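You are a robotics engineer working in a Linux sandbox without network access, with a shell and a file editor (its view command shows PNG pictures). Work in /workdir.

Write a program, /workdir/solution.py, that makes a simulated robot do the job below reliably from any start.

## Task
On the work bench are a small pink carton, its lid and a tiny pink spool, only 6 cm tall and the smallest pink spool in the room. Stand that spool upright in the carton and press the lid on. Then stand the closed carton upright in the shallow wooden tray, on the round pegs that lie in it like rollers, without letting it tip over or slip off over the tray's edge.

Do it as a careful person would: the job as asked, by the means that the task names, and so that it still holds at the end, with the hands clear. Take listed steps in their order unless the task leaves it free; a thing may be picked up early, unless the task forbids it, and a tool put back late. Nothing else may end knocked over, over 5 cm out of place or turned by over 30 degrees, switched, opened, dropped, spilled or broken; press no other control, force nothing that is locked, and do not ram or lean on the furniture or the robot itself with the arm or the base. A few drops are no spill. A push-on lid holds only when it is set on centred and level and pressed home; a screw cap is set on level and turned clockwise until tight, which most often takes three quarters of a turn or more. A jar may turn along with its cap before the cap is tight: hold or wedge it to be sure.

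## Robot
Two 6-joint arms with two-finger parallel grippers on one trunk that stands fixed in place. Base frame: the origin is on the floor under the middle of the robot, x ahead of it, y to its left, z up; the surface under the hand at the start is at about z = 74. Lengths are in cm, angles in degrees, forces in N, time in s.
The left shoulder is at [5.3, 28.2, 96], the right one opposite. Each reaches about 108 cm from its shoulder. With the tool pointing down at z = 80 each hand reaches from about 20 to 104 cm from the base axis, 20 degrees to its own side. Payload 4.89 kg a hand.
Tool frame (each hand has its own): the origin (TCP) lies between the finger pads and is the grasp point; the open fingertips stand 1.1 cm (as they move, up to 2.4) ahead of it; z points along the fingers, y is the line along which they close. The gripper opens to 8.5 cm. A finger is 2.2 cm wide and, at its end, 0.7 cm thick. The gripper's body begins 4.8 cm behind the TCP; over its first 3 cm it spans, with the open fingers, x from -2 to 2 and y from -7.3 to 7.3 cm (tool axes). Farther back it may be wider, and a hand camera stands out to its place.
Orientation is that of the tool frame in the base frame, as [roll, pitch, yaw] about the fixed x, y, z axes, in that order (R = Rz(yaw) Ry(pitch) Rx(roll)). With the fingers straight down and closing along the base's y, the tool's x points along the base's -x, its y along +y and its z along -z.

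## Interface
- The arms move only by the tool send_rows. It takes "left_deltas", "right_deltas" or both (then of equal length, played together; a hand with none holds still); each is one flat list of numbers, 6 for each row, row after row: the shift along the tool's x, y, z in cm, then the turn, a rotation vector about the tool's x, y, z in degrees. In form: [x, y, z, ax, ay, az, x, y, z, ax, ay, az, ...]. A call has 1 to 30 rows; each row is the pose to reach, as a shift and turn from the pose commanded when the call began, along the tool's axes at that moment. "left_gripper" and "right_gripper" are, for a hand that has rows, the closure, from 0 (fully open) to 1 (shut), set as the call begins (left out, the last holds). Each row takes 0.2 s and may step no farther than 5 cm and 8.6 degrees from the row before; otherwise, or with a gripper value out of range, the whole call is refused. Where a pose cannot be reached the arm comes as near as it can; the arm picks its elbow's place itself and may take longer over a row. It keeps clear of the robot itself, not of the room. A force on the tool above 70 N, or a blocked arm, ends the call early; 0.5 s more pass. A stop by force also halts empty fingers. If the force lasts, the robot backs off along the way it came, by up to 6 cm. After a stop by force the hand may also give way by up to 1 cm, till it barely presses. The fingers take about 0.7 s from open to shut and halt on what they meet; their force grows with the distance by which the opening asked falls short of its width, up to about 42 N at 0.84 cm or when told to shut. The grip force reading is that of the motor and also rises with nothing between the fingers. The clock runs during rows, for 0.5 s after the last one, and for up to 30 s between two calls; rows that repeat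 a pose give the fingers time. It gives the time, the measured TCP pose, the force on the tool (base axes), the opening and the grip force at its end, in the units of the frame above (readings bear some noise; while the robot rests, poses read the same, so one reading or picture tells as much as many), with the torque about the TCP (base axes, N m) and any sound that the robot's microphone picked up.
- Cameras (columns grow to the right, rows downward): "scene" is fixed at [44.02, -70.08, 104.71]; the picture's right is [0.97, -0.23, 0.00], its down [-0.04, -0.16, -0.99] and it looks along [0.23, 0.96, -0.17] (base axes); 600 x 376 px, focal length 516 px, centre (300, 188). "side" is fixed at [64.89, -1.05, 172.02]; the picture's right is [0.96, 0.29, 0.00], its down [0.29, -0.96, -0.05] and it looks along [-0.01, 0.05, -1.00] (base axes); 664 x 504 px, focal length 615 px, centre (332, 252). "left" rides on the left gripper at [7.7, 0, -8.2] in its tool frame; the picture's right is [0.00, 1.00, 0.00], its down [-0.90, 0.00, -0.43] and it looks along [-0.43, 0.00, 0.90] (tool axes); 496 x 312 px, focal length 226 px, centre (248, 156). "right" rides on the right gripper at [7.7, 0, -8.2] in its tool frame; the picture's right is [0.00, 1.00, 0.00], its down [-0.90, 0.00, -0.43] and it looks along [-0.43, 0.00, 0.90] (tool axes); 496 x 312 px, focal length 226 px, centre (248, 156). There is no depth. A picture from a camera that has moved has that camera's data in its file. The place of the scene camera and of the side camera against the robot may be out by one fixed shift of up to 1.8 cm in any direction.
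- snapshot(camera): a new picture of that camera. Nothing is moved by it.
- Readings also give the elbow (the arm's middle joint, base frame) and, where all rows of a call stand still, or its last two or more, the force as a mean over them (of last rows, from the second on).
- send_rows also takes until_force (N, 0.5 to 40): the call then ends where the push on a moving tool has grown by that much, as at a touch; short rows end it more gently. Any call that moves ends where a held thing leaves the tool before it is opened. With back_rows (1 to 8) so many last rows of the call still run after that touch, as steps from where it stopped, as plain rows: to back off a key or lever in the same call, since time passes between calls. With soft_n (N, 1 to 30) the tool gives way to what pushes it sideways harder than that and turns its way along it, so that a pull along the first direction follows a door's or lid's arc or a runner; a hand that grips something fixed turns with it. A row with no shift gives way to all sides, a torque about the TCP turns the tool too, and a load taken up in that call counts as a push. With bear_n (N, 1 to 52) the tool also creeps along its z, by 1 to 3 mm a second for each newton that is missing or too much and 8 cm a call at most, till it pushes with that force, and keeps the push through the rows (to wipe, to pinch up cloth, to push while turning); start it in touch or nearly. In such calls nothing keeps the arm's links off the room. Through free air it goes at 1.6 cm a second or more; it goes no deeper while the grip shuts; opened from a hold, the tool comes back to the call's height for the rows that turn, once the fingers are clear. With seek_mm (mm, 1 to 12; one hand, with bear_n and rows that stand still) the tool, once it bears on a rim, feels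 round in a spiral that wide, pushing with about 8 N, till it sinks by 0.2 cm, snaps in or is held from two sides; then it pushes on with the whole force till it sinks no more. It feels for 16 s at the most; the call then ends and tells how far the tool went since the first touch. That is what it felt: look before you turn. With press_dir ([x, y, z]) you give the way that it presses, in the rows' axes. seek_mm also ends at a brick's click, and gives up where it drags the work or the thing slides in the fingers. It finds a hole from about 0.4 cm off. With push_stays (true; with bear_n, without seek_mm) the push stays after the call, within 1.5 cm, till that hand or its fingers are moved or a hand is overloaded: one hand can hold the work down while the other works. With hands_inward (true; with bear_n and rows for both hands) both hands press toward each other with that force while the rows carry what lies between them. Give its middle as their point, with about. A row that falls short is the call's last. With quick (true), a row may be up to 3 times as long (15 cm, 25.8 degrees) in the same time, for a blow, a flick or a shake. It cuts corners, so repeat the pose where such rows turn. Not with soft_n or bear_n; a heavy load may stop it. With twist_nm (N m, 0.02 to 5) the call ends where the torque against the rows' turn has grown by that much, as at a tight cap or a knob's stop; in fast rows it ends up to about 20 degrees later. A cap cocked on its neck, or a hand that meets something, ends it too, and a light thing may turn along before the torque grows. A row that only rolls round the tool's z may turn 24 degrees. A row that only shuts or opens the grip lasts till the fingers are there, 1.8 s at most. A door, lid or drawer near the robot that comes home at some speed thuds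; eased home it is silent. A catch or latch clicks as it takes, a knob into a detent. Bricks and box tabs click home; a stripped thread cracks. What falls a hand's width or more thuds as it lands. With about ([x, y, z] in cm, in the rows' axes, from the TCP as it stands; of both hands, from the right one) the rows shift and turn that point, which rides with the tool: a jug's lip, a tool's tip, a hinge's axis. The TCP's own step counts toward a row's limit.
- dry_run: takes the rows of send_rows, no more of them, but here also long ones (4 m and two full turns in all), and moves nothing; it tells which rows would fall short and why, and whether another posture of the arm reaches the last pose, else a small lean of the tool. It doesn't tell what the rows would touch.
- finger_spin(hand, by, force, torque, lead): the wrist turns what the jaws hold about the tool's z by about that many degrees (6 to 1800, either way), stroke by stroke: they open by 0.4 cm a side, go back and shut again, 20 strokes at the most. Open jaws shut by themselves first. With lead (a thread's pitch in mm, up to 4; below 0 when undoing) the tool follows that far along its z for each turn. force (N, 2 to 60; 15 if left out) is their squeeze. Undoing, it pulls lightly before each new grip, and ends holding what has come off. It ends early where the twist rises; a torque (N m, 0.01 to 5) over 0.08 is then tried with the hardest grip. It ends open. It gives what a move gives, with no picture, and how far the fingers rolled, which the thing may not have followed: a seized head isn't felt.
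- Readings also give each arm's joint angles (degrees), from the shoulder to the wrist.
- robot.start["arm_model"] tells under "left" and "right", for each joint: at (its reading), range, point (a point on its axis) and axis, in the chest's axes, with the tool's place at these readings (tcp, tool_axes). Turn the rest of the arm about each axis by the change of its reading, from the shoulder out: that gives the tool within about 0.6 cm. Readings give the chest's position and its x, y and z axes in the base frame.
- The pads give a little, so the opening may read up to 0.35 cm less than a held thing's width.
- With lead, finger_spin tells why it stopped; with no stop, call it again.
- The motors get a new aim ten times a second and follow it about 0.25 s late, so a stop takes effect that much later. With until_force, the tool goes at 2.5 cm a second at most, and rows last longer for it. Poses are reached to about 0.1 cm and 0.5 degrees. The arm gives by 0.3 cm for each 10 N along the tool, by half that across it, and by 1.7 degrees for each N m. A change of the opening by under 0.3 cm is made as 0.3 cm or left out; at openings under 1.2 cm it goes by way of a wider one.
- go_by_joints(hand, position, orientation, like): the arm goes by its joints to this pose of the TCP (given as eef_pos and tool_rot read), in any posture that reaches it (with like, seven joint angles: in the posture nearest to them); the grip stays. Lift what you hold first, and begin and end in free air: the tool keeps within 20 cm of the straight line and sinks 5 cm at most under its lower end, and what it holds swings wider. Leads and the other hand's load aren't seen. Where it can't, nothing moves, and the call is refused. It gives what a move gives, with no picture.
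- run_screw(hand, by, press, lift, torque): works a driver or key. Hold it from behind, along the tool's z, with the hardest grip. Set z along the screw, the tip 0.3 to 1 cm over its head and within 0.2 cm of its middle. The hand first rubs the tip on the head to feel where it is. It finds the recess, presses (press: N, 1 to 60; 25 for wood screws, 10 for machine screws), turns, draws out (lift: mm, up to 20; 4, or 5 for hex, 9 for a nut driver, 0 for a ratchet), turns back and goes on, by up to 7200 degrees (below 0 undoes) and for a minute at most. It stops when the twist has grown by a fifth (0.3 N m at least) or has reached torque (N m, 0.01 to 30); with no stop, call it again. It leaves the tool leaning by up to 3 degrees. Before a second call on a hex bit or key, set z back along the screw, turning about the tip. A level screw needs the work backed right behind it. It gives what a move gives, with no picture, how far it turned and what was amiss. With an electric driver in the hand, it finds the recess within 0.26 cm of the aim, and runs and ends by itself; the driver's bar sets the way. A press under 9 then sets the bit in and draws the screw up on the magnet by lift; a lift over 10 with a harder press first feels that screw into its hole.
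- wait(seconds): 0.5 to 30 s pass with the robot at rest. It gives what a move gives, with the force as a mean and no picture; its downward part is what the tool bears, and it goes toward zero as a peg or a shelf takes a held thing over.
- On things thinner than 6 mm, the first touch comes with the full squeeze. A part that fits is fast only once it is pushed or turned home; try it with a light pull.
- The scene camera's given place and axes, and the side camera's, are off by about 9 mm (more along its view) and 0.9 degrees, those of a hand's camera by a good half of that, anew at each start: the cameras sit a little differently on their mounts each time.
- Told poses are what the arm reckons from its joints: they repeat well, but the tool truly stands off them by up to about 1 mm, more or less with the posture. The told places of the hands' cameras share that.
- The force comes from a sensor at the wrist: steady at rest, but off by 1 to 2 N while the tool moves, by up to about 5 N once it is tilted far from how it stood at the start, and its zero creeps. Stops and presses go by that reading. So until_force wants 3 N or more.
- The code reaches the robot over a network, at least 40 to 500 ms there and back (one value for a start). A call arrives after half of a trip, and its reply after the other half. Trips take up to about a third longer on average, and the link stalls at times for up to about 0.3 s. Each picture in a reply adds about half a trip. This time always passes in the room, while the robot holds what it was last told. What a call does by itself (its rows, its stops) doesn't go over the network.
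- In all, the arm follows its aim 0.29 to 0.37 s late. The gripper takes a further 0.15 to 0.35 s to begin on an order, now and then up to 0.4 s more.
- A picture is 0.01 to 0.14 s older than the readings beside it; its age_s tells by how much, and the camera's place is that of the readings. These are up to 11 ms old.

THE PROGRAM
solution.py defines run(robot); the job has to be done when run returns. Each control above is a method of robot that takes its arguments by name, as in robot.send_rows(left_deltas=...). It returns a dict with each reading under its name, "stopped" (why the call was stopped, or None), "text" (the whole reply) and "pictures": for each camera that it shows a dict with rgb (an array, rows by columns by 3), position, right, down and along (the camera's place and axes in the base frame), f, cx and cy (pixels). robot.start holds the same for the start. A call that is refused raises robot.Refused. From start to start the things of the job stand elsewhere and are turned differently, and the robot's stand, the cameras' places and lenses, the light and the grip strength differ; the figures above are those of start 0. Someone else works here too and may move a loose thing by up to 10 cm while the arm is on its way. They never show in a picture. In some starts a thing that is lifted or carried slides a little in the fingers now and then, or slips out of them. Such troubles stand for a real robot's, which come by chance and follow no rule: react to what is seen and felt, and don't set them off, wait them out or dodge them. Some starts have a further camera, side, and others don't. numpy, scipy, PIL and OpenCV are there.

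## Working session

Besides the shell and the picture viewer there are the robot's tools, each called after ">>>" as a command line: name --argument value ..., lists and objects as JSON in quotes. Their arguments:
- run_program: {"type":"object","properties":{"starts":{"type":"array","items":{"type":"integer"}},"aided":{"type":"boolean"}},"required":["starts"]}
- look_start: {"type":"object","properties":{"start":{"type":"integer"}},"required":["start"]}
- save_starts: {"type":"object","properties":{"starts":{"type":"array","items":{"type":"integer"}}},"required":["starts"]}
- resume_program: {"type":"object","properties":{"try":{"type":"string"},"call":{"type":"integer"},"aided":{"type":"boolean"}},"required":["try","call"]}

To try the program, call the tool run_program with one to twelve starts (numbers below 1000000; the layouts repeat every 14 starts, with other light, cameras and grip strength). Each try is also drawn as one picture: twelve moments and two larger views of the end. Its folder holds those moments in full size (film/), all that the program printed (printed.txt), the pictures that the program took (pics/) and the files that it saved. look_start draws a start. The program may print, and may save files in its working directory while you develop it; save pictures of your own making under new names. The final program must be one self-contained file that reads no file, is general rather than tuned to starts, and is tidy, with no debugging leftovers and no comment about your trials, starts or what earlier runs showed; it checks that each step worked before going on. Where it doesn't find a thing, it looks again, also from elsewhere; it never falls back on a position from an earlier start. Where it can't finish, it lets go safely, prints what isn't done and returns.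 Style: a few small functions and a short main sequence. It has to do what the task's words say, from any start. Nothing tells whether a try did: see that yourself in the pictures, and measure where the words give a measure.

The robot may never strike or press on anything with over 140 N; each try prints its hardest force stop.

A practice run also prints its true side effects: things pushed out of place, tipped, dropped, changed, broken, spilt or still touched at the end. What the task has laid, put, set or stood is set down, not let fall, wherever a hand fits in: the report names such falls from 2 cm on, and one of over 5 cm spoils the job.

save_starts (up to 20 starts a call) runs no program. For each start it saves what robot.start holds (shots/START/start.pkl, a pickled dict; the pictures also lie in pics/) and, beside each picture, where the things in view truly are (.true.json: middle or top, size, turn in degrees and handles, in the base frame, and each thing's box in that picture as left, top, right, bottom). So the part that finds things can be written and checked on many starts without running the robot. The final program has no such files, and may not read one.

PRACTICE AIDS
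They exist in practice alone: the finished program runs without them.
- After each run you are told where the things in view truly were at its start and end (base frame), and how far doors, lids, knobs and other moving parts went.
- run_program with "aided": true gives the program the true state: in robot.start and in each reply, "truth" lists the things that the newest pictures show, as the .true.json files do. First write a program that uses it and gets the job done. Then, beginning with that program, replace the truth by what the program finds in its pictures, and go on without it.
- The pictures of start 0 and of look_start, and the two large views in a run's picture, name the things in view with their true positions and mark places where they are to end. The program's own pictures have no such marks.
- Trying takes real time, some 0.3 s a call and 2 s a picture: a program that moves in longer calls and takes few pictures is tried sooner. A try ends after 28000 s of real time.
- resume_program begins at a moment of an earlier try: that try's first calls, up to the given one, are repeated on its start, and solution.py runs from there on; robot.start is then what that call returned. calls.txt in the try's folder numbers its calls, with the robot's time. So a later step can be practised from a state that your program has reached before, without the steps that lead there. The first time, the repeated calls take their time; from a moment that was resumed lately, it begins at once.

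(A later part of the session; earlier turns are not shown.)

```bash
cd /workdir; python3 -c "
import pickle,json,glob
for i in range(20):
    s=pickle.load(open(f'shots/{i}/start.pkl','rb'))
    print('==',i,s['left_eef_pos'],s['left_tool_rot'],s['right_eef_pos'],s['right_tool_rot'],s['chest position'])
    for c,p in s['pictures'].items(): print('   ',c,p['position'],p['along'],p['f'],p['rgb'].shape)
    T={}
    for f in glob.glob(f'shots/{i}/pics/*.true.json'):
        for t in json.load(open(f))['things']:
            t.pop('box',None)
            T[(t['name'],'top' in t)]=t
    for k in sorted(T): print('     ',list(T[k].values()))
"; python3 -c "
import cv2,scipy,numpy,PIL;print(cv2.__version__,scipy.__version__,numpy.__version__,PIL.__version__)
import importlib
for m in ['matplotlib','torch','sklearn','skimage','numba','mujoco']:
    try: importlib.import_module(m);print(m,'ok')
    except Exception as e: print(m,'no')
"
```

```text
== 0 [54.29, 26.08, 103.33] [-180.0, 0.0, 180.0] [54.25, -13.98, 106.45] [180.0, 0.0, -180.0] [0.02, -0.0, 95.99]
    scene [ 44.02 -70.08 104.71] [ 0.2289  0.9594 -0.1651] 516.5 (376, 600, 3)
    right [ 46.61 -14.   114.6 ] [ 0.432  -0.     -0.9019] 225.7 (312, 496, 3)
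    left [ 46.59  26.07 111.4 ] [ 0.4315 -0.0011 -0.9021] 225.7 (312, 496, 3)
    side [ 64.89  -1.05 172.02] [-0.014   0.046  -0.9988] 615.4 (504, 664, 3)
      ['box lid', [70.0, -13.0, 74.6], [4.5, 6.5, 1.2], -90.0, 0, [74.0, 75.2]]
      ['label box', [69.3, 18.1, 77.4], [4.0, 6.0, 6.8], 82.0, 0, [74.0, 80.8]]
      ['label box', [69.3, 18.1, 74.4], [3.4, 5.4], 82.0]
      ['peg tray', [91.5, 17.5, 74.5], [9.8, 19.8], -90.0]
      ['start ring', [82.8, 28.7, 74.3], [5.1, 5.1, 1.0], -90.0, 0, [73.9, 74.8]]
      ['yarn spool', [60.9, -5.3, 76.8], [2.8, 2.8, 5.7], -58.0, 0, [74.0, 79.7]]
== 1 [58.55, 19.55, 109.32] [180.0, 0.0, -180.0] [51.79, -21.45, 107.42] [180.0, 0.1, -180.0] [-0.0, 0.0, 96.01]
    scene [107.52  59.96 118.87] [-0.5594 -0.7225 -0.4063] 453.0 (376, 600, 3)
    right [ 44.12 -21.41 115.54] [ 4.326e-01  4.000e-04 -9.016e-01] 225.7 (312, 496, 3)
    left [ 50.86  19.54 117.38] [ 4.323e-01 -3.000e-04 -9.017e-01] 225.7 (312, 496, 3)
    side [ 50.87   4.22 174.06] [ 0.0312 -0.0597 -0.9977] 583.5 (504, 664, 3)
      ['box lid', [60.0, -13.0, 74.6], [4.5, 6.5, 1.2], -90.0, 0, [74.0, 75.2]]
      ['count key', [79.2, 3.5, 77.5], 'slides', [0.0, 0.0, -1.0], -0.0, [0.0, 0.4]]
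      ['end counter', [78.0, 5.0, 75.7], [7.0, 6.0, 3.4], -90.0, 0, [74.0, 77.4]]
      ['label box', [48.8, -16.3, 77.4], [4.0, 6.0, 6.8], 165.0, 0, [74.0, 80.8]]
      ['label box', [48.8, -16.3, 74.4], [3.4, 5.4], 165.0]
      ['old warp slip', [76.5, -22.5, 74.0], [[80.8, -16.5, 74.0], [73.3, -15.9, 74.0], [72.2, -28.5, 74.0], [79.7, -29.2, 74.0]], 74.1, [[73.3, -15.9, 74.0], [72.2, -28.5, 74.0], [79.7, -29.2, 74.0], [80.8, -16.5, 74.0]], 1.0]
      ['peg tray', [81.5, 17.5, 75.4], [11.0, 21.0, 2.8], -90.0, 0, [74.0, 76.8]]
      ['peg tray', [81.5, 17.5, 74.5], [9.8, 19.8], -90.0]
      ['pencil', [80.0, -31.5, 74.4], [17.2, 0.8, 0.8], -2.0, 0, [74.0, 74.8]]
      ['spare peg', [81.5, 14.3, 75.3], [1.5, 1.5, 17.6], -90.0, 90, [74.3, 76.2]]
      ['start ring', [72.8, 28.7, 74.3], [5.1, 5.1, 1.0], -90.0, 0, [73.9, 74.8]]
      ['warp card', [76.0, -8.0, 74.0], [12.7, 7.6, 0.0], -86.0, 0, [74.0, 74.0]]
      ['yarn spool', [62.6, 4.2, 76.8], [2.8, 2.8, 5.7], -17.0, 0, [74.0, 79.7]]
      ['zero key', [79.2, 6.9, 77.5], 'slides', [0.0, 0.0, -1.0], -0.0, [0.0, 0.4]]
== 2 [62.68, 27.14, 98.94] [-179.9, -0.1, -179.9] [58.67, -24.08, 102.15] [180.0, 0.0, -180.0] [-0.01, -0.02, 95.99]
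    scene [ 29.32 -72.52 104.07] [ 0.3112  0.9346 -0.1725] 516.5 (376, 600, 3)
    right [ 50.96 -24.12 110.27] [ 0.4298  0.0012 -0.903 ] 225.7 (312, 496, 3)
    left [ 54.98  27.17 107.06] [ 4.288e-01  4.000e-04 -9.035e-01] 225.7 (312, 496, 3)
    side [ 40.47  12.3  170.6 ] [ 0.1516 -0.1176 -0.9814] 613.5 (504, 664, 3)
      ['box lid', [65.0, -13.0, 74.6], [4.5, 6.5, 1.2], -90.0, 0, [74.0, 75.2]]
      ['count key', [84.2, 3.5, 77.5], 'slides', [0.0, 0.0, -1.0], -0.0, [0.0, 0.4]]
      ['end counter', [83.0, 5.0, 75.7], [7.0, 6.0, 3.4], -90.0, 0, [74.0, 77.4]]
      ['label box', [53.4, -12.5, 77.4], [4.0, 6.0, 6.8], 169.0, 0, [74.0, 80.8]]
      ['label box', [53.4, -12.5, 74.4], [3.4, 5.4], 169.0]
      ['old warp slip', [81.5, -22.5, 74.0], [[85.8, -16.5, 74.0], [78.3, -15.9, 74.0], [77.2, -28.5, 74.0], [84.7, -29.2, 74.0]], 74.1, [[78.3, -15.9, 74.0], [77.2, -28.5, 74.0], [84.7, -29.2, 74.0], [85.8, -16.5, 74.0]], 1.0]
      ['peg tray', [86.5, 17.5, 75.4], [11.0, 21.0, 2.8], -90.0, 0, [74.0, 76.8]]
      ['peg tray', [86.5, 17.5, 74.5], [9.8, 19.8], -90.0]
      ['pencil', [85.0, -31.5, 74.4], [17.2, 0.8, 0.8], -2.0, 0, [74.0, 74.8]]
      ['shuttle drawer', [68.6, 30.7, 62.6], [[50.2, 30.7, 64.5]], 'slides', [-1.0, 0.0, 0.0], 0.0, [0.0, 30.0]]
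      ['spare peg', [86.5, 14.3, 75.3], [1.5, 1.5, 17.6], -90.0, 90, [74.3, 76.2]]
      ['start ring', [77.8, 28.7, 74.3], [5.1, 5.1, 1.0], -90.0, 0, [73.9, 74.8]]
      ['yarn spool', [58.6, 19.0, 76.8], [2.8, 2.8, 5.7], 103.0, 0, [74.0, 79.7]]
      ['zero key', [84.2, 6.9, 77.5], 'slides', [0.0, 0.0, -1.0], -0.0, [0.0, 0.4]]
== 3 [71.53, 36.69, 98.8] [180.0, -0.1, 180.0] [62.35, -24.28, 106.39] [-179.9, 0.1, -179.9] [0.01, 0.0, 96.0]
    scene [ 29.49 -60.47 111.69] [ 0.3728  0.8893 -0.2649] 516.5 (376, 600, 3)
    right [ 54.61 -24.31 114.51] [ 4.323e-01 -8.000e-04 -9.017e-01] 225.7 (312, 496, 3)
    left [ 63.92  36.69 106.7 ] [ 0.4302 -0.001  -0.9028] 225.7 (312, 496, 3)
    side [ 69.77  29.83 166.85] [-0.1596 -0.3082 -0.9378] 627.1 (504, 664, 3)
      ['box lid', [65.0, -13.0, 74.6], [4.5, 6.5, 1.2], -90.0, 0, [74.0, 75.2]]
      ['label box', [65.4, -2.3, 77.4], [4.0, 6.0, 6.8], 44.0, 0, [74.0, 80.8]]
      ['label box', [65.4, -2.3, 74.4], [3.4, 5.4], 44.0]
      ['old warp slip', [81.5, -22.5, 74.0], [[85.8, -16.5, 74.0], [78.3, -15.9, 74.0], [77.2, -28.5, 74.0], [84.7, -29.2, 74.0]], 74.1, [[78.3, -15.9, 74.0], [77.2, -28.5, 74.0], [84.7, -29.2, 74.0], [85.8, -16.5, 74.0]], 1.0]
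      ['peg tray', [86.5, 17.5, 75.4], [11.0, 21.0, 2.8], -90.0, 0, [74.0, 76.8]]
      ['peg tray', [86.5, 17.5, 74.5], [9.8, 19.8], -90.0]
      ['pencil', [85.0, -31.5, 74.4], [17.2, 0.8, 0.8], -2.0, 0, [74.0, 74.8]]
      ['shuttle drawer', [68.6, 30.7, 62.6], [[50.2, 30.7, 64.5]], 'slides', [-1.0, 0.0, 0.0], 0.0, [0.0, 30.0]]
      ['spare peg', [86.5, 14.3, 75.3], [1.5, 1.5, 17.6], -90.0, 90, [74.3, 76.2]]
      ['start ring', [77.8, 28.7, 74.3], [5.1, 5.1, 1.0], -90.0, 0, [73.9, 74.8]]
      ['warp card', [81.0, -8.0, 74.0], [12.7, 7.6, 0.0], -86.0, 0, [74.0, 74.0]]
      ['warp yarn', [91.9, 46.5, 74.2], [[105.0, 26.7, 80.9], [105.2, 61.8, 74.1], [78.4, 63.0, 74.1], [77.8, 31.3, 74.1]], 80.9]
      ['yarn spool', [59.5, 18.3, 76.8], [2.8, 2.8, 5.7], -9.0, 0, [74.0, 79.7]]
      ['zero key', [84.2, 6.9, 77.5], 'slides', [0.0, 0.0, -1.0], -0.0, [0.0, 0.4]]
== 4 [54.52, 12.85, 101.16] [180.0, 0.0, 179.9] [55.59, -40.66, 106.45] [179.9, 0.0, -180.0] [0.0, -0.01, 96.02]
    scene [112.2   53.33 124.09] [-0.5843 -0.6629 -0.4682] 433.4 (376, 600, 3)
    right [ 47.97 -40.63 114.6 ] [ 0.4293  0.0023 -0.9032] 225.7 (312, 496, 3)
    left [ 46.85  12.86 109.23] [ 4.303e-01 -5.000e-04 -9.027e-01] 225.7 (312, 496, 3)
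    side [ 54.01  -3.01 176.21] [ 0.0944 -0.0324 -0.995 ] 681.4 (504, 664, 3)
      ['box lid', [70.0, -18.0, 74.6], [4.5, 6.5, 1.2], -90.0, 0, [74.0, 75.2]]
      ['count key', [89.2, -1.5, 77.5], 'slides', [0.0, 0.0, -1.0], -0.0, [0.0, 0.4]]
      ['end counter', [88.0, 0.0, 75.7], [7.0, 6.0, 3.4], -90.0, 0, [74.0, 77.4]]
      ['label box', [57.3, -25.1, 77.4], [4.0, 6.0, 6.8], 88.0, 0, [74.0, 80.8]]
      ['label box', [57.3, -25.1, 74.4], [3.4, 5.4], 88.0]
      ['peg tray', [91.5, 12.5, 74.5], [9.8, 19.8], -90.0]
      ['shuttle drawer', [73.6, 25.7, 62.6], [[55.2, 25.8, 64.5]], 'slides', [-1.0, 0.0, 0.0], 0.0, [0.0, 30.0]]
      ['start ring', [82.8, 23.7, 74.3], [5.1, 5.1, 1.0], -90.0, 0, [73.9, 74.8]]
      ['yarn spool', [68.8, 4.8, 76.8], [2.8, 2.8, 5.7], -19.0, 0, [74.0, 79.7]]
      ['zero key', [89.2, 1.9, 77.5], 'slides', [0.0, 0.0, -1.0], -0.0, [0.0, 0.4]]
== 5 [58.13, 40.58, 101.36] [180.0, 0.0, 180.0] [54.61, -12.55, 101.02] [180.0, 0.0, 180.0] [0.0, 0.01, 96.01]
    scene [103.93  83.6  107.82] [-0.4983 -0.8401 -0.2143] 516.5 (376, 600, 3)
    right [ 46.92 -12.47 109.19] [ 0.4304 -0.0023 -0.9026] 225.7 (312, 496, 3)
    left [ 50.47  40.55 109.42] [ 0.4311 -0.0019 -0.9024] 225.7 (312, 496, 3)
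    side [ 98.33  18.06 168.16] [-0.3675 -0.0459 -0.9289] 561.9 (504, 664, 3)
      ['box lid', [65.0, -13.0, 74.6], [4.5, 6.5, 1.2], -90.0, 0, [74.0, 75.2]]
      ['count key', [84.2, 3.5, 77.5], 'slides', [0.0, 0.0, -1.0], -0.0, [0.0, 0.4]]
      ['end counter', [83.0, 5.0, 75.7], [7.0, 6.0, 3.4], -90.0, 0, [74.0, 77.4]]
      ['label box', [74.9, 3.6, 77.4], [4.0, 6.0, 6.8], -74.0, 0, [74.0, 80.8]]
      ['label box', [74.9, 3.6, 74.4], [3.4, 5.4], -74.0]
      ['old warp slip', [81.5, -22.5, 74.0], [[85.8, -16.5, 74.0], [78.3, -15.9, 74.0], [77.2, -28.5, 74.0], [84.7, -29.2, 74.0]], 74.1, [[78.3, -15.9, 74.0], [77.2, -28.5, 74.0], [84.7, -29.2, 74.0], [85.8, -16.5, 74.0]], 1.0]
      ['peg tray', [86.5, 17.5, 74.5], [9.8, 19.8], -90.0]
      ['pencil', [85.0, -31.5, 74.4], [17.2, 0.8, 0.8], -2.0, 0, [74.0, 74.8]]
      ['shuttle drawer', [68.6, 30.7, 62.6], [[50.2, 30.7, 64.5]], 'slides', [-1.0, 0.0, 0.0], 0.0, [0.0, 30.0]]
      ['spare peg', [86.5, 17.3, 75.3], [1.5, 1.5, 17.6], -90.0, 90, [74.3, 76.2]]
      ['start ring', [77.8, 28.7, 74.3], [5.1, 5.1, 1.0], -90.0, 0, [73.9, 74.8]]
      ['warp card', [81.0, -8.0, 74.0], [12.7, 7.6, 0.0], -86.0, 0, [74.0, 74.0]]
      ['warp yarn', [91.9, 46.5, 74.2], [[105.0, 26.7, 80.9], [105.2, 61.8, 74.1], [78.4, 63.0, 74.1], [77.8, 31.3, 74.1]], 80.9]
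      ['yarn spool', [62.9, 36.6, 76.8], [2.8, 2.8, 5.7], 18.0, 0, [74.0, 79.7]]
      ['zero key', [84.2, 6.9, 77.5], 'slides', [0.0, 0.0, -1.0], -0.0, [0.0, 0.4]]
== 6 [53.29, 27.32, 106.38] [-180.0, 0.0, -180.0] [55.04, -10.93, 99.39] [-180.0, 0.1, 179.9] [0.0, -0.0, 96.0]
    scene [  9.89  62.13 107.54] [ 0.6379 -0.7345 -0.2314] 516.5 (376, 600, 3)
    right [ 47.35 -10.86 107.54] [ 0.4314 -0.0026 -0.9022] 225.7 (312, 496, 3)
    left [ 45.58  27.31 114.45] [ 0.4304 -0.0021 -0.9027] 225.7 (312, 496, 3)
    side [ 64.73  35.13 167.68] [-0.068  -0.339  -0.9383] 595.2 (504, 664, 3)
      ['box lid', [65.0, -13.0, 74.6], [4.5, 6.5, 1.2], -90.0, 0, [74.0, 75.2]]
      ['count key', [84.2, 3.5, 77.5], 'slides', [0.0, 0.0, -1.0], -0.0, [0.0, 0.4]]
      ['end counter', [83.0, 5.0, 75.7], [7.0, 6.0, 3.4], -90.0, 0, [74.0, 77.4]]
      ['label box', [75.3, 6.3, 77.4], [4.0, 6.0, 6.8], -4.0, 0, [74.0, 80.8]]
      ['label box', [75.3, 6.3, 74.4], [3.4, 5.4], -4.0]
      ['old warp slip', [81.5, -22.5, 74.0], [[85.8, -16.5, 74.0], [78.3, -15.9, 74.0], [77.2, -28.5, 74.0], [84.7, -29.2, 74.0]], 74.1, [[78.3, -15.9, 74.0], [77.2, -28.5, 74.0], [84.7, -29.2, 74.0], [85.8, -16.5, 74.0]], 1.0]
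      ['peg tray', [86.5, 17.5, 74.5], [9.8, 19.8], -90.0]
      ['pencil', [85.0, -31.5, 74.4], [17.2, 0.8, 0.8], -2.0, 0, [74.0, 74.8]]
      ['start ring', [77.8, 28.7, 74.3], [5.1, 5.1, 1.0], -90.0, 0, [73.9, 74.8]]
      ['warp card', [81.0, -8.0, 74.0], [12.7, 7.6, 0.0], -86.0, 0, [74.0, 74.0]]
      ['yarn spool', [62.6, 32.6, 76.8], [2.8, 2.8, 5.7], 73.0, 0, [74.0, 79.7]]
      ['zero key', [84.2, 6.9, 77.5], 'slides', [0.0, 0.0, -1.0], -0.0, [0.0, 0.4]]
== 7 [61.34, 16.96, 104.96] [-180.0, 0.0, 180.0] [61.88, -32.76, 98.63] [-180.0, 0.0, 180.0] [-0.01, 0.01, 96.0]
    scene [ 42.53  76.59 104.62] [ 0.1779 -0.9633 -0.2012] 516.5 (376, 600, 3)
    right [ 54.17 -32.78 106.77] [ 4.301e-01 -9.000e-04 -9.028e-01] 225.7 (312, 496, 3)
    left [ 53.65  17.   113.06] [ 0.43   -0.0022 -0.9028] 225.7 (312, 496, 3)
    side [ 53.23 -23.11 174.43] [-0.0207  0.2911 -0.9565] 691.6 (504, 664, 3)
      ['box lid', [60.0, -13.0, 74.6], [4.5, 6.5, 1.2], -90.0, 0, [74.0, 75.2]]
      ['count key', [79.2, 3.5, 77.5], 'slides', [0.0, 0.0, -1.0], -0.0, [0.0, 0.4]]
      ['end counter', [78.0, 5.0, 75.7], [7.0, 6.0, 3.4], -90.0, 0, [74.0, 77.4]]
      ['label box', [48.9, -9.8, 77.4], [4.0, 6.0, 6.8], -26.0, 0, [74.0, 80.8]]
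      ['label box', [48.9, -9.8, 74.4], [3.4, 5.4], -26.0]
      ['old warp slip', [76.5, -22.5, 74.0], [[80.8, -16.5, 74.0], [73.3, -15.9, 74.0], [72.2, -28.5, 74.0], [79.7, -29.2, 74.0]], 74.1, [[73.3, -15.9, 74.0], [72.2, -28.5, 74.0], [79.7, -29.2, 74.0], [80.8, -16.5, 74.0]], 1.0]
      ['peg tray', [81.5, 17.5, 75.4], [11.0, 21.0, 2.8], -90.0, 0, [74.0, 76.8]]
      ['peg tray', [81.5, 17.5, 74.5], [9.8, 19.8], -90.0]
      ['pencil', [80.0, -31.5, 74.4], [17.2, 0.8, 0.8], -2.0, 0, [74.0, 74.8]]
      ['spare peg', [81.5, 20.3, 75.3], [1.5, 1.5, 17.6], -90.0, 90, [74.3, 76.2]]
      ['start ring', [72.8, 28.7, 74.3], [5.1, 5.1, 1.0], -90.0, 0, [73.9, 74.8]]
      ['woven sample', [82.7, -45.2, 74.1], [[92.6, -55.7, 74.1], [92.1, -34.0, 74.1], [72.1, -34.4, 74.2], [72.6, -56.1, 74.1]], 74.2, [[72.1, -34.4, 74.2], [72.6, -56.1, 74.1], [92.6, -55.7, 74.1], [92.1, -34.0, 74.1]], 1.0]
      ['yarn spool', [57.1, 5.5, 76.8], [2.8, 2.8, 5.7], 172.0, 0, [74.0, 79.7]]
      ['zero key', [79.2, 6.9, 77.5], 'slides', [0.0, 0.0, -1.0], -0.0, [0.0, 0.4]]
== 8 [52.01, 20.91, 109.2] [-180.0, 0.0, 179.9] [69.06, -29.65, 104.76] [-180.0, 0.0, -180.0] [0.02, 0.0, 96.0]
    scene [ 69.23  77.75 105.07] [-0.07   -0.9773 -0.2   ] 516.5 (376, 600, 3)
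    right [ 61.33 -29.59 112.9 ] [ 4.309e-01  3.000e-04 -9.024e-01] 225.7 (312, 496, 3)
    left [ 44.33  20.91 117.27] [ 0.4309 -0.     -0.9024] 225.7 (312, 496, 3)
    side [ 41.65   0.53 172.48] [ 0.186  -0.0627 -0.9805] 631.7 (504, 664, 3)
      ['box lid', [65.0, -18.0, 74.6], [4.5, 6.5, 1.2], -90.0, 0, [74.0, 75.2]]
      ['count key', [84.2, -1.5, 77.5], 'slides', [0.0, 0.0, -1.0], -0.0, [0.0, 0.4]]
      ['end counter', [83.0, 0.0, 75.7], [7.0, 6.0, 3.4], -90.0, 0, [74.0, 77.4]]
      ['label box', [53.0, -24.2, 77.4], [4.0, 6.0, 6.8], -59.0, 0, [74.0, 80.8]]
      ['label box', [53.0, -24.2, 74.4], [3.4, 5.4], -59.0]
      ['old warp slip', [81.5, -27.5, 74.0], [[85.8, -21.5, 74.0], [78.3, -20.9, 74.0], [77.2, -33.5, 74.0], [84.7, -34.2, 74.0]], 74.1, [[78.3, -20.9, 74.0], [77.2, -33.5, 74.0], [84.7, -34.2, 74.0], [85.8, -21.5, 74.0]], 1.0]
      ['peg tray', [86.5, 12.5, 74.5], [9.8, 19.8], -90.0]
      ['pencil', [85.0, -36.5, 74.4], [17.2, 0.8, 0.8], -2.0, 0, [74.0, 74.8]]
      ['start ring', [77.8, 23.7, 74.3], [5.1, 5.1, 1.0], -90.0, 0, [73.9, 74.8]]
      ['tool drawer', [68.6, -41.8, 62.6], [[50.2, -41.8, 64.5]], 'slides', [-1.0, 0.0, 0.0], 0.0, [0.0, 30.0]]
      ['warp card', [81.0, -13.0, 74.0], [12.7, 7.6, 0.0], -86.0, 0, [74.0, 74.0]]
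      ['woven sample', [87.7, -50.2, 74.1], [[97.6, -60.7, 74.1], [97.1, -39.0, 74.1], [77.1, -39.4, 74.2], [77.6, -61.1, 74.1]], 74.2, [[77.1, -39.4, 74.2], [77.6, -61.1, 74.1], [97.6, -60.7, 74.1], [97.1, -39.0, 74.1]], 1.0]
      ['yarn spool', [64.8, 20.0, 76.8], [2.8, 2.8, 5.7], -39.0, 0, [74.0, 79.7]]
      ['zero key', [84.2, 1.9, 77.5], 'slides', [0.0, 0.0, -1.0], -0.0, [0.0, 0.4]]
== 9 [52.8, 18.79, 104.42] [-180.0, 0.0, 180.0] [55.5, -30.61, 106.83] [179.9, 0.1, -179.9] [-0.02, 0.0, 95.98]
    scene [ 10.02 -66.74 107.07] [ 0.56    0.8068 -0.1885] 516.5 (376, 600, 3)
    right [ 47.72 -30.59 115.  ] [ 4.334e-01 -6.000e-04 -9.012e-01] 225.7 (312, 496, 3)
    left [ 45.13  18.79 112.49] [ 0.4314 -0.0026 -0.9022] 225.7 (312, 496, 3)
    side [ 93.52   2.53 169.65] [-0.3513 -0.0738 -0.9334] 468.3 (504, 664, 3)
      ['box lid', [65.0, -13.0, 74.6], [4.5, 6.5, 1.2], -90.0, 0, [74.0, 75.2]]
      ['count key', [84.2, 3.5, 77.5], 'slides', [0.0, 0.0, -1.0], -0.0, [0.0, 0.4]]
      ['end counter', [83.0, 5.0, 75.7], [7.0, 6.0, 3.4], -90.0, 0, [74.0, 77.4]]
      ['label box', [54.6, -7.0, 77.4], [4.0, 6.0, 6.8], -76.0, 0, [74.0, 80.8]]
< truncated lines 168-192 >
... 0, [73.9, 74.8]]
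      ['warp card', [81.0, -8.0, 74.0], [12.7, 7.6, 0.0], -86.0, 0, [74.0, 74.0]]
      ['woven sample', [87.7, -45.2, 74.1], [[97.6, -55.7, 74.1], [97.1, -34.0, 74.1], [77.1, -34.4, 74.2], [77.6, -56.1, 74.1]], 74.2, [[77.1, -34.4, 74.2], [77.6, -56.1, 74.1], [97.6, -55.7, 74.1], [97.1, -34.0, 74.1]], 1.0]
      ['yarn spool', [65.3, 10.3, 76.8], [2.8, 2.8, 5.7], 2.0, 0, [74.0, 79.7]]
      ['zero key', [84.2, 6.9, 77.5], 'slides', [0.0, 0.0, -1.0], -0.0, [0.0, 0.4]]
== 11 [64.34, 35.85, 105.55] [-180.0, 0.0, 180.0] [54.61, -12.65, 103.27] [-180.0, 0.0, 180.0] [0.0, 0.0, 95.98]
    scene [118.35  66.37 112.73] [-0.7047 -0.636  -0.3146] 513.5 (376, 600, 3)
    right [ 46.96 -12.66 111.41] [ 4.299e-01 -3.000e-04 -9.029e-01] 225.7 (312, 496, 3)
    left [ 56.65  35.83 113.62] [ 4.297e-01 -6.000e-04 -9.030e-01] 225.7 (312, 496, 3)
    side [ 72.16   3.12 172.49] [-0.1641  0.0803 -0.9832] 589.0 (504, 664, 3)
      ['box lid', [65.0, -8.0, 74.6], [4.5, 6.5, 1.2], -90.0, 0, [74.0, 75.2]]
      ['end counter', [83.0, 10.0, 75.7], [7.0, 6.0, 3.4], -90.0, 0, [74.0, 77.4]]
      ['label box', [52.4, 3.8, 77.4], [4.0, 6.0, 6.8], 39.0, 0, [74.0, 80.8]]
      ['label box', [52.4, 3.8, 74.4], [3.4, 5.4], 39.0]
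      ['old warp slip', [81.5, -17.5, 74.0], [[85.8, -11.5, 74.0], [78.3, -10.9, 74.0], [77.2, -23.5, 74.0], [84.7, -24.2, 74.0]], 74.1, [[78.3, -10.9, 74.0], [77.2, -23.5, 74.0], [84.7, -24.2, 74.0], [85.8, -11.5, 74.0]], 1.0]
      ['peg tray', [86.5, 22.5, 75.4], [11.0, 21.0, 2.8], -90.0, 0, [74.0, 76.8]]
      ['peg tray', [86.5, 22.5, 74.5], [9.8, 19.8], -90.0]
      ['pencil', [85.0, -26.5, 74.4], [17.2, 0.8, 0.8], -2.0, 0, [74.0, 74.8]]
      ['shuttle drawer', [68.6, 35.7, 62.6], [[50.2, 35.7, 64.5]], 'slides', [-1.0, 0.0, 0.0], 0.0, [0.0, 30.0]]
      ['spare peg', [86.5, 19.3, 75.3], [1.5, 1.5, 17.6], -90.0, 90, [74.3, 76.2]]
      ['start ring', [77.8, 33.7, 74.3], [5.1, 5.1, 1.0], -90.0, 0, [73.9, 74.8]]
      ['warp card', [81.0, -3.0, 74.0], [12.7, 7.6, 0.0], -86.0, 0, [74.0, 74.0]]
      ['yarn spool', [66.7, 9.9, 76.8], [2.8, 2.8, 5.7], 51.0, 0, [74.0, 79.7]]
      ['zero key', [84.2, 11.9, 77.5], 'slides', [0.0, 0.0, -1.0], -0.0, [0.0, 0.4]]
== 12 [59.32, 29.31, 105.29] [-179.8, 0.0, -179.9] [57.71, -21.53, 103.49] [180.0, 0.1, 179.9] [-0.01, -0.01, 96.0]
    scene [ 10.07  51.39 107.05] [ 0.6976 -0.6878 -0.201 ] 516.5 (376, 600, 3)
    right [ 49.98 -21.49 111.62] [ 4.308e-01  3.000e-04 -9.025e-01] 225.7 (312, 496, 3)
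    left [ 51.66  29.31 113.4 ] [ 4.295e-01 -7.000e-04 -9.030e-01] 225.7 (312, 496, 3)
    side [ 59.88   5.85 168.42] [-0.0289  0.0072 -0.9996] 472.7 (504, 664, 3)
      ['box lid', [65.0, -13.0, 74.6], [4.5, 6.5, 1.2], -90.0, 0, [74.0, 75.2]]
      ['count key', [84.2, 3.5, 77.5], 'slides', [0.0, 0.0, -1.0], -0.0, [0.0, 0.4]]
      ['label box', [67.8, -3.4, 77.4], [4.0, 6.0, 6.8], 155.0, 0, [74.0, 80.8]]
      ['label box', [67.8, -3.4, 74.4], [3.4, 5.4], 155.0]
      ['old warp slip', [81.5, -22.5, 74.0], [[85.8, -16.5, 74.0], [78.3, -15.9, 74.0], [77.2, -28.5, 74.0], [84.7, -29.2, 74.0]], 74.1, [[78.3, -15.9, 74.0], [77.2, -28.5, 74.0], [84.7, -29.2, 74.0], [85.8, -16.5, 74.0]], 1.0]
      ['peg tray', [86.5, 17.5, 75.4], [11.0, 21.0, 2.8], -90.0, 0, [74.0, 76.8]]
      ['peg tray', [86.5, 17.5, 74.5], [9.8, 19.8], -90.0]
      ['pencil', [85.0, -31.5, 74.4], [17.2, 0.8, 0.8], -2.0, 0, [74.0, 74.8]]
      ['spare peg', [86.5, 14.3, 75.3], [1.5, 1.5, 17.6], -90.0, 90, [74.3, 76.2]]
      ['start ring', [77.8, 28.7, 74.3], [5.1, 5.1, 1.0], -90.0, 0, [73.9, 74.8]]
      ['tool drawer', [68.6, -36.8, 62.6], [[50.2, -36.8, 64.5]], 'slides', [-1.0, 0.0, 0.0], 0.0, [0.0, 30.0]]
      ['warp card', [81.0, -8.0, 74.0], [12.7, 7.6, 0.0], -86.0, 0, [74.0, 74.0]]
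      ['yarn spool', [67.1, 16.9, 76.8], [2.8, 2.8, 5.7], 109.0, 0, [74.0, 79.7]]
      ['zero key', [84.2, 6.9, 77.5], 'slides', [0.0, 0.0, -1.0], -0.0, [0.0, 0.4]]
== 13 [52.74, 19.02, 106.7] [180.0, 0.0, 180.0] [52.59, -19.41, 104.42] [180.0, 0.0, 180.0] [0.0, 0.01, 95.99]
    scene [ 75.85  81.27 117.74] [-0.111  -0.9246 -0.3644] 516.5 (376, 600, 3)
    right [ 44.88 -19.45 112.55] [ 4.292e-01  3.000e-04 -9.032e-01] 225.7 (312, 496, 3)
    left [ 45.06  19.01 114.8 ] [ 4.292e-01  1.000e-04 -9.033e-01] 225.7 (312, 496, 3)
    side [ 74.6    6.3  171.92] [-0.1723  0.0058 -0.985 ] 501.9 (504, 664, 3)
      ['box lid', [65.0, -18.0, 74.6], [4.5, 6.5, 1.2], -90.0, 0, [74.0, 75.2]]
      ['label box', [56.4, -8.1, 77.4], [4.0, 6.0, 6.8], -111.0, 0, [74.0, 80.8]]
      ['label box', [56.4, -8.1, 74.4], [3.4, 5.4], -111.0]
      ['old warp slip', [81.5, -27.5, 74.0], [[85.8, -21.5, 74.0], [78.3, -20.9, 74.0], [77.2, -33.5, 74.0], [84.7, -34.2, 74.0]], 74.1, [[78.3, -20.9, 74.0], [77.2, -33.5, 74.0], [84.7, -34.2, 74.0], [85.8, -21.5, 74.0]], 1.0]
      ['peg tray', [86.5, 12.5, 74.5], [9.8, 19.8], -90.0]
      ['start ring', [77.8, 23.7, 74.3], [5.1, 5.1, 1.0], -90.0, 0, [73.9, 74.8]]
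      ['warp card', [81.0, -13.0, 74.0], [12.7, 7.6, 0.0], -86.0, 0, [74.0, 74.0]]
      ['yarn spool', [74.4, 29.8, 76.8], [2.8, 2.8, 5.7], -70.0, 0, [74.0, 79.7]]
== 14 [64.13, 37.48, 100.62] [180.0, 0.1, -180.0] [58.83, -18.36, 98.52] [179.9, 0.0, 180.0] [-0.0, 0.01, 96.01]
    scene [117.87 -48.77 119.97] [-0.599   0.7035 -0.3823] 516.5 (376, 600, 3)
    right [ 51.15 -18.28 106.69] [ 4.296e-01 -1.000e-04 -9.030e-01] 225.7 (312, 496, 3)
    left [ 56.47  37.45 108.68] [ 4.313e-01 -8.000e-04 -9.023e-01] 225.7 (312, 496, 3)
    side [ 47.59  20.44 169.92] [ 0.1903 -0.2097 -0.9591] 655.0 (504, 664, 3)
      ['box lid', [70.0, -13.0, 74.6], [4.5, 6.5, 1.2], -90.0, 0, [74.0, 75.2]]
      ['count key', [89.2, 3.5, 77.5], 'slides', [0.0, 0.0, -1.0], -0.0, [0.0, 0.4]]
      ['label box', [69.3, 18.1, 77.4], [4.0, 6.0, 6.8], 82.0, 0, [74.0, 80.8]]
      ['label box', [69.3, 18.1, 74.4], [3.4, 5.4], 82.0]
      ['old warp slip', [86.5, -22.5, 74.0], [[90.8, -16.5, 74.0], [83.3, -15.9, 74.0], [82.2, -28.5, 74.0], [89.7, -29.2, 74.0]], 74.1, [[83.3, -15.9, 74.0], [82.2, -28.5, 74.0], [89.7, -29.2, 74.0], [90.8, -16.5, 74.0]], 1.0]
      ['peg tray', [91.5, 17.5, 75.4], [11.0, 21.0, 2.8], -90.0, 0, [74.0, 76.8]]
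      ['peg tray', [91.5, 17.5, 74.5], [9.8, 19.8], -90.0]
      ['pencil', [90.0, -31.5, 74.4], [17.2, 0.8, 0.8], -2.0, 0, [74.0, 74.8]]
      ['shuttle drawer', [73.6, 30.7, 62.6], [[55.2, 30.7, 64.5]], 'slides', [-1.0, 0.0, 0.0], 0.0, [0.0, 30.0]]
      ['spare peg', [91.5, 17.3, 75.3], [1.5, 1.5, 17.6], -90.0, 90, [74.3, 76.2]]
      ['start ring', [82.8, 28.7, 74.3], [5.1, 5.1, 1.0], -90.0, 0, [73.9, 74.8]]
      ['tool drawer', [73.6, -36.8, 62.6], [[55.2, -36.8, 64.5]], 'slides', [-1.0, 0.0, 0.0], 0.0, [0.0, 30.0]]
      ['warp card', [86.0, -8.0, 74.0], [12.7, 7.6, 0.0], -86.0, 0, [74.0, 74.0]]
      ['warp yarn', [96.9, 46.5, 74.2], [[110.0, 26.7, 80.9], [110.2, 61.8, 74.1], [83.4, 63.0, 74.1], [82.8, 31.3, 74.1]], 80.9]
      ['yarn spool', [60.9, -5.3, 76.8], [2.8, 2.8, 5.7], -58.0, 0, [74.0, 79.7]]
== 15 [59.81, 26.68, 100.64] [179.9, 0.2, 180.0] [63.13, -36.37, 103.51] [-179.8, 0.1, -180.0] [-0.0, 0.01, 96.02]
    scene [ 26.33 -79.61 114.32] [ 0.3089  0.9034 -0.2974] 516.5 (376, 600, 3)
    right [ 55.41 -36.39 111.63] [ 0.4327 -0.0017 -0.9016] 225.7 (312, 496, 3)
    left [ 52.09  26.71 108.71] [ 0.4341  0.0019 -0.9008] 225.7 (312, 496, 3)
    side [ 29.92 -15.92 170.86] [ 0.3077  0.089  -0.9473] 487.8 (504, 664, 3)
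      ['box lid', [60.0, -13.0, 74.6], [4.5, 6.5, 1.2], -90.0, 0, [74.0, 75.2]]
      ['count key', [79.2, 3.5, 77.5], 'slides', [0.0, 0.0, -1.0], -0.0, [0.0, 0.4]]
      ['end counter', [78.0, 5.0, 75.7], [7.0, 6.0, 3.4], -90.0, 0, [74.0, 77.4]]
      ['label box', [48.8, -16.3, 77.4], [4.0, 6.0, 6.8], 165.0, 0, [74.0, 80.8]]
      ['label box', [48.8, -16.3, 74.4], [3.4, 5.4], 165.0]
      ['old warp slip', [76.5, -22.5, 74.0], [[80.8, -16.5, 74.0], [73.3, -15.9, 74.0], [72.2, -28.5, 74.0], [79.7, -29.2, 74.0]], 74.1, [[73.3, -15.9, 74.0], [72.2, -28.5, 74.0], [79.7, -29.2, 74.0], [80.8, -16.5, 74.0]], 1.0]
      ['peg tray', [81.5, 17.5, 75.4], [11.0, 21.0, 2.8], -90.0, 0, [74.0, 76.8]]
      ['peg tray', [81.5, 17.5, 74.5], [9.8, 19.8], -90.0]
      ['pencil', [80.0, -31.5, 74.4], [17.2, 0.8, 0.8], -2.0, 0, [74.0, 74.8]]
      ['spare peg', [81.5, 14.3, 75.3], [1.5, 1.5, 17.6], -90.0, 90, [74.3, 76.2]]
      ['start ring', [72.8, 28.7, 74.3], [5.1, 5.1, 1.0], -90.0, 0, [73.9, 74.8]]
      ['woven sample', [82.7, -45.2, 74.1], [[92.6, -55.7, 74.1], [92.1, -34.0, 74.1], [72.1, -34.4, 74.2], [72.6, -56.1, 74.1]], 74.2, [[72.1, -34.4, 74.2], [72.6, -56.1, 74.1], [92.6, -55.7, 74.1], [92.1, -34.0, 74.1]], 1.0]
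      ['yarn spool', [62.6, 4.2, 76.8], [2.8, 2.8, 5.7], -17.0, 0, [74.0, 79.7]]
      ['zero key', [79.2, 6.9, 77.5], 'slides', [0.0, 0.0, -1.0], -0.0, [0.0, 0.4]]
== 16 [52.69, 19.15, 105.6] [-180.0, 0.0, 180.0] [58.88, -22.74, 102.74] [180.0, 0.0, 180.0] [0.0, 0.01, 96.0]
    scene [ 81.58  78.89 105.47] [-0.2379 -0.9458 -0.2209] 516.5 (376, 600, 3)
    right [ 51.15 -22.76 110.91] [ 4.292e-01  4.000e-04 -9.032e-01] 225.7 (312, 496, 3)
    left [ 45.02  19.14 113.69] [ 4.289e-01  2.000e-04 -9.033e-01] 225.7 (312, 496, 3)
    side [ 61.65   6.98 174.5 ] [-0.0476 -0.0569 -0.9972] 479.9 (504, 664, 3)
      ['box lid', [65.0, -13.0, 74.6], [4.5, 6.5, 1.2], -90.0, 0, [74.0, 75.2]]
      ['count key', [84.2, 3.5, 77.5], 'slides', [0.0, 0.0, -1.0], -0.0, [0.0, 0.4]]
      ['end counter', [83.0, 5.0, 75.7], [7.0, 6.0, 3.4], -90.0, 0, [74.0, 77.4]]
      ['label box', [53.4, -12.5, 77.4], [4.0, 6.0, 6.8], 169.0, 0, [74.0, 80.8]]
      ['label box', [53.4, -12.5, 74.4], [3.4, 5.4], 169.0]
      ['old warp slip', [81.5, -22.5, 74.0], [[85.8, -16.5, 74.0], [78.3, -15.9, 74.0], [77.2, -28.5, 74.0], [84.7, -29.2, 74.0]], 74.1, [[78.3, -15.9, 74.0], [77.2, -28.5, 74.0], [84.7, -29.2, 74.0], [85.8, -16.5, 74.0]], 1.0]
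      ['peg tray', [86.5, 17.5, 74.5], [9.8, 19.8], -90.0]
      ['pencil', [85.0, -31.5, 74.4], [17.2, 0.8, 0.8], -2.0, 0, [74.0, 74.8]]
      ['start ring', [77.8, 28.7, 74.3], [5.1, 5.1, 1.0], -90.0, 0, [73.9, 74.8]]
      ['warp card', [81.0, -8.0, 74.0], [12.7, 7.6, 0.0], -86.0, 0, [74.0, 74.0]]
      ['yarn spool', [58.6, 19.0, 76.8], [2.8, 2.8, 5.7], 103.0, 0, [74.0, 79.7]]
      ['zero key', [84.2, 6.9, 77.5], 'slides', [0.0, 0.0, -1.0], -0.0, [0.0, 0.4]]
== 17 [52.31, 20.13, 107.07] [-180.0, 0.0, 179.9] [62.94, -19.5, 104.89] [180.0, 0.0, 180.0] [0.01, -0.01, 95.99]
    scene [ 30.97 -68.07 108.98] [ 0.3388  0.9163 -0.2135] 516.5 (376, 600, 3)
    right [ 55.2  -19.52 113.03] [ 4.300e-01 -4.000e-04 -9.028e-01] 225.7 (312, 496, 3)
    left [ 44.63  20.17 115.14] [ 0.4301 -0.0016 -0.9028] 225.7 (312, 496, 3)
    side [ 72.64 -16.05 169.48] [-0.1559  0.2984 -0.9416] 692.4 (504, 664, 3)
      ['box lid', [65.0, -13.0, 74.6], [4.5, 6.5, 1.2], -90.0, 0, [74.0, 75.2]]
      ['count key', [84.2, 3.5, 77.5], 'slides', [0.0, 0.0, -1.0], -0.0, [0.0, 0.4]]
      ['end counter', [83.0, 5.0, 75.7], [7.0, 6.0, 3.4], -90.0, 0, [74.0, 77.4]]
      ['label box', [65.4, -2.3, 77.4], [4.0, 6.0, 6.8], 44.0, 0, [74.0, 80.8]]
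      ['label box', [65.4, -2.3, 74.4], [3.4, 5.4], 44.0]
      ['old warp slip', [81.5, -22.5, 74.0], [[85.8, -16.5, 74.0], [78.3, -15.9, 74.0], [77.2, -28.5, 74.0], [84.7, -29.2, 74.0]], 74.1, [[78.3, -15.9, 74.0], [77.2, -28.5, 74.0], [84.7, -29.2, 74.0], [85.8, -16.5, 74.0]], 1.0]
      ['peg tray', [86.5, 17.5, 74.5], [9.8, 19.8], -90.0]
      ['pencil', [85.0, -31.5, 74.4], [17.2, 0.8, 0.8], -2.0, 0, [74.0, 74.8]]
      ['start ring', [77.8, 28.7, 74.3], [5.1, 5.1, 1.0], -90.0, 0, [73.9, 74.8]]
      ['warp card', [81.0, -8.0, 74.0], [12.7, 7.6, 0.0], -86.0, 0, [74.0, 74.0]]
      ['yarn spool', [59.5, 18.3, 76.8], [2.8, 2.8, 5.7], -9.0, 0, [74.0, 79.7]]
      ['zero key', [84.2, 6.9, 77.5], 'slides', [0.0, 0.0, -1.0], -0.0, [0.0, 0.4]]
== 18 [57.54, 16.78, 99.08] [-180.0, 0.0, 180.0] [65.19, -43.03, 104.44] [180.0, 0.0, -179.9] [-0.0, -0.01, 95.99]
    scene [118.42  48.88 122.53] [-0.6254 -0.6213 -0.4722] 406.6 (376, 600, 3)
    right [ 57.5  -43.   112.59] [ 0.4295  0.     -0.9031] 225.7 (312, 496, 3)
    left [ 49.87  16.77 107.13] [ 0.429  -0.0013 -0.9033] 225.7 (312, 496, 3)
    side [ 45.41 -20.25 175.15] [ 0.1587  0.2048 -0.9659] 511.3 (504, 664, 3)
      ['box lid', [70.0, -18.0, 74.6], [4.5, 6.5, 1.2], -90.0, 0, [74.0, 75.2]]
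      ['end counter', [88.0, 0.0, 75.7], [7.0, 6.0, 3.4], -90.0, 0, [74.0, 77.4]]
      ['label box', [57.3, -25.1, 77.4], [4.0, 6.0, 6.8], 88.0, 0, [74.0, 80.8]]
      ['label box', [57.3, -25.1, 74.4], [3.4, 5.4], 88.0]
      ['old warp slip', [86.5, -27.5, 74.0], [[90.8, -21.5, 74.0], [83.3, -20.8, 74.0], [82.2, -33.5, 74.0], [89.7, -34.2, 74.0]], 74.1, [[83.3, -20.8, 74.0], [82.2, -33.5, 74.0], [89.7, -34.2, 74.0], [90.8, -21.5, 74.0]], 1.0]
      ['peg tray', [91.5, 12.5, 75.4], [11.0, 21.0, 2.8], -90.0, 0, [74.0, 76.8]]
      ['peg tray', [91.5, 12.5, 74.5], [9.8, 19.8], -90.0]
      ['pencil', [90.0, -36.5, 74.4], [17.2, 0.8, 0.8], -2.0, 0, [74.0, 74.8]]
      ['shuttle drawer', [73.6, 25.7, 62.6], [[55.2, 25.8, 64.5]], 'slides', [-1.0, 0.0, 0.0], 0.0, [0.0, 30.0]]
      ['spare peg', [91.5, 9.3, 75.3], [1.5, 1.5, 17.6], -90.0, 90, [74.3, 76.2]]
      ['start ring', [82.8, 23.7, 74.3], [5.1, 5.1, 1.0], -90.0, 0, [73.9, 74.8]]
      ['woven sample', [92.7, -50.2, 74.1], [[102.6, -60.7, 74.1], [102.1, -39.0, 74.1], [82.1, -39.4, 74.2], [82.6, -61.1, 74.1]], 74.2, [[82.1, -39.4, 74.2], [82.6, -61.1, 74.1], [102.6, -60.7, 74.1], [102.1, -39.0, 74.1]], 1.0]
      ['yarn spool', [68.8, 4.8, 76.8], [2.8, 2.8, 5.7], -19.0, 0, [74.0, 79.7]]
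      ['zero key', [89.2, 1.9, 77.5], 'slides', [0.0, 0.0, -1.0], -0.0, [0.0, 0.4]]
== 19 [59.83, 41.96, 108.39] [-180.0, 0.0, -180.0] [52.32, -20.05, 107.43] [179.9, 0.0, -180.0] [-0.0, -0.01, 95.99]
    scene [ 97.43  85.72 105.21] [-0.4715 -0.8623 -0.1847] 516.5 (376, 600, 3)
    right [ 44.61 -20.09 115.56] [ 0.4301  0.0012 -0.9028] 225.7 (312, 496, 3)
    left [ 52.14  41.98 116.46] [ 4.313e-01  1.000e-04 -9.022e-01] 225.7 (312, 496, 3)
    side [ 77.94   8.97 173.24] [-0.1908 -0.0168 -0.9815] 521.5 (504, 664, 3)
      ['box lid', [65.0, -13.0, 74.6], [4.5, 6.5, 1.2], -90.0, 0, [74.0, 75.2]]
      ['label box', [74.9, 3.6, 77.4], [4.0, 6.0, 6.8], -74.0, 0, [74.0, 80.8]]
      ['label box', [74.9, 3.6, 74.4], [3.4, 5.4], -74.0]
      ['old warp slip', [81.5, -22.5, 74.0], [[85.8, -16.5, 74.0], [78.3, -15.8, 74.0], [77.2, -28.5, 74.0], [84.7, -29.2, 74.0]], 74.1, [[78.3, -15.8, 74.0], [77.2, -28.5, 74.0], [84.7, -29.2, 74.0], [85.8, -16.5, 74.0]], 1.0]
      ['peg tray', [86.5, 17.5, 74.5], [9.8, 19.8], -90.0]
      ['start ring', [77.8, 28.7, 74.3], [5.1, 5.1, 1.0], -90.0, 0, [73.9, 74.8]]
      ['yarn spool', [62.9, 36.6, 76.8], [2.8, 2.8, 5.7], 19.0, 0, [74.0, 79.7]]
4.12.0 1.16.1 2.3.5 12.3.0
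matplotlib no
torch no
sklearn no
skimage no
numba no
mujoco ok
```

```bash
cd /workdir; mkdir -p dev; cat > dev/common.py <<'E'
import pickle,json,glob,numpy as np,cv2
def start(i): return pickle.load(open(f'/workdir/shots/{i}/start.pkl','rb'))
def truth(i):
    T={}
    for f in glob.glob(f'/workdir/shots/{i}/pics/*.true.json'):
        for t in json.load(open(f))['things']:
            T[t['name']+('_top' if 'top' in t else '')]=t
    return T
def save(name,rgb): cv2.imwrite(name,np.ascontiguousarray(rgb[...,::-1]))
def tile(ims,cols):
    h=max(i.shape[0] for i in ims);w=max(i.shape[1] for i in ims)
    rows=(len(ims)+cols-1)//cols
    o=np.zeros((rows*h,cols*w,3),np.uint8)
    for k,i in enumerate(ims): o[k//cols*h:k//cols*h+i.shape[0],k%cols*w:k%cols*w+i.shape[1]]=i
    return o
E
cd dev; python3 -c "
from common import *
for i in range(14):
    T=truth(i)
    print(i,'box',T['label box']['centre'][:2],T['label box']['yaw'],'spool',T['yarn spool']['centre'][:2],'lid',T['box lid']['centre'][:2],T['box lid']['yaw'],'tray',T['peg tray_top']['top'])
save('m1.png',tile([start(i)['pictures'][c]['rgb'] for i in range(1,7) for c in ('left','right')],3))
save('m2.png',tile([start(i)['pictures'][c]['rgb'] for i in range(1,7) for c in ('scene',)],3))
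"
```

```text
0 box [69.3, 18.1] 82.0 spool [60.9, -5.3] lid [70.0, -13.0] -90.0 tray [91.5, 17.5, 74.5]
1 box [48.8, -16.3] 165.0 spool [62.6, 4.2] lid [60.0, -13.0] -90.0 tray [81.5, 17.5, 74.5]
2 box [53.4, -12.5] 169.0 spool [58.6, 19.0] lid [65.0, -13.0] -90.0 tray [86.5, 17.5, 74.5]
3 box [65.4, -2.3] 44.0 spool [59.5, 18.3] lid [65.0, -13.0] -90.0 tray [86.5, 17.5, 74.5]
4 box [57.3, -25.1] 88.0 spool [68.8, 4.8] lid [70.0, -18.0] -90.0 tray [91.5, 12.5, 74.5]
5 box [74.9, 3.6] -74.0 spool [62.9, 36.6] lid [65.0, -13.0] -90.0 tray [86.5, 17.5, 74.5]
6 box [75.3, 6.3] -4.0 spool [62.6, 32.6] lid [65.0, -13.0] -90.0 tray [86.5, 17.5, 74.5]
7 box [48.9, -9.8] -26.0 spool [57.1, 5.5] lid [60.0, -13.0] -90.0 tray [81.5, 17.5, 74.5]
8 box [53.0, -24.2] -59.0 spool [64.8, 20.0] lid [65.0, -18.0] -90.0 tray [86.5, 12.5, 74.5]
9 box [54.6, -7.0] -76.0 spool [52.7, 0.3] lid [65.0, -13.0] -90.0 tray [86.5, 17.5, 74.5]
10 box [74.9, 6.0] 38.0 spool [65.3, 10.3] lid [65.0, -13.0] -90.0 tray [86.5, 17.5, 74.5]
11 box [52.4, 3.8] 39.0 spool [66.7, 9.9] lid [65.0, -8.0] -90.0 tray [86.5, 22.5, 74.5]
12 box [67.8, -3.4] 155.0 spool [67.1, 16.9] lid [65.0, -13.0] -90.0 tray [86.5, 17.5, 74.5]
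13 box [56.4, -8.1] -111.0 spool [74.4, 29.8] lid [65.0, -18.0] -90.0 tray [86.5, 12.5, 74.5]
```

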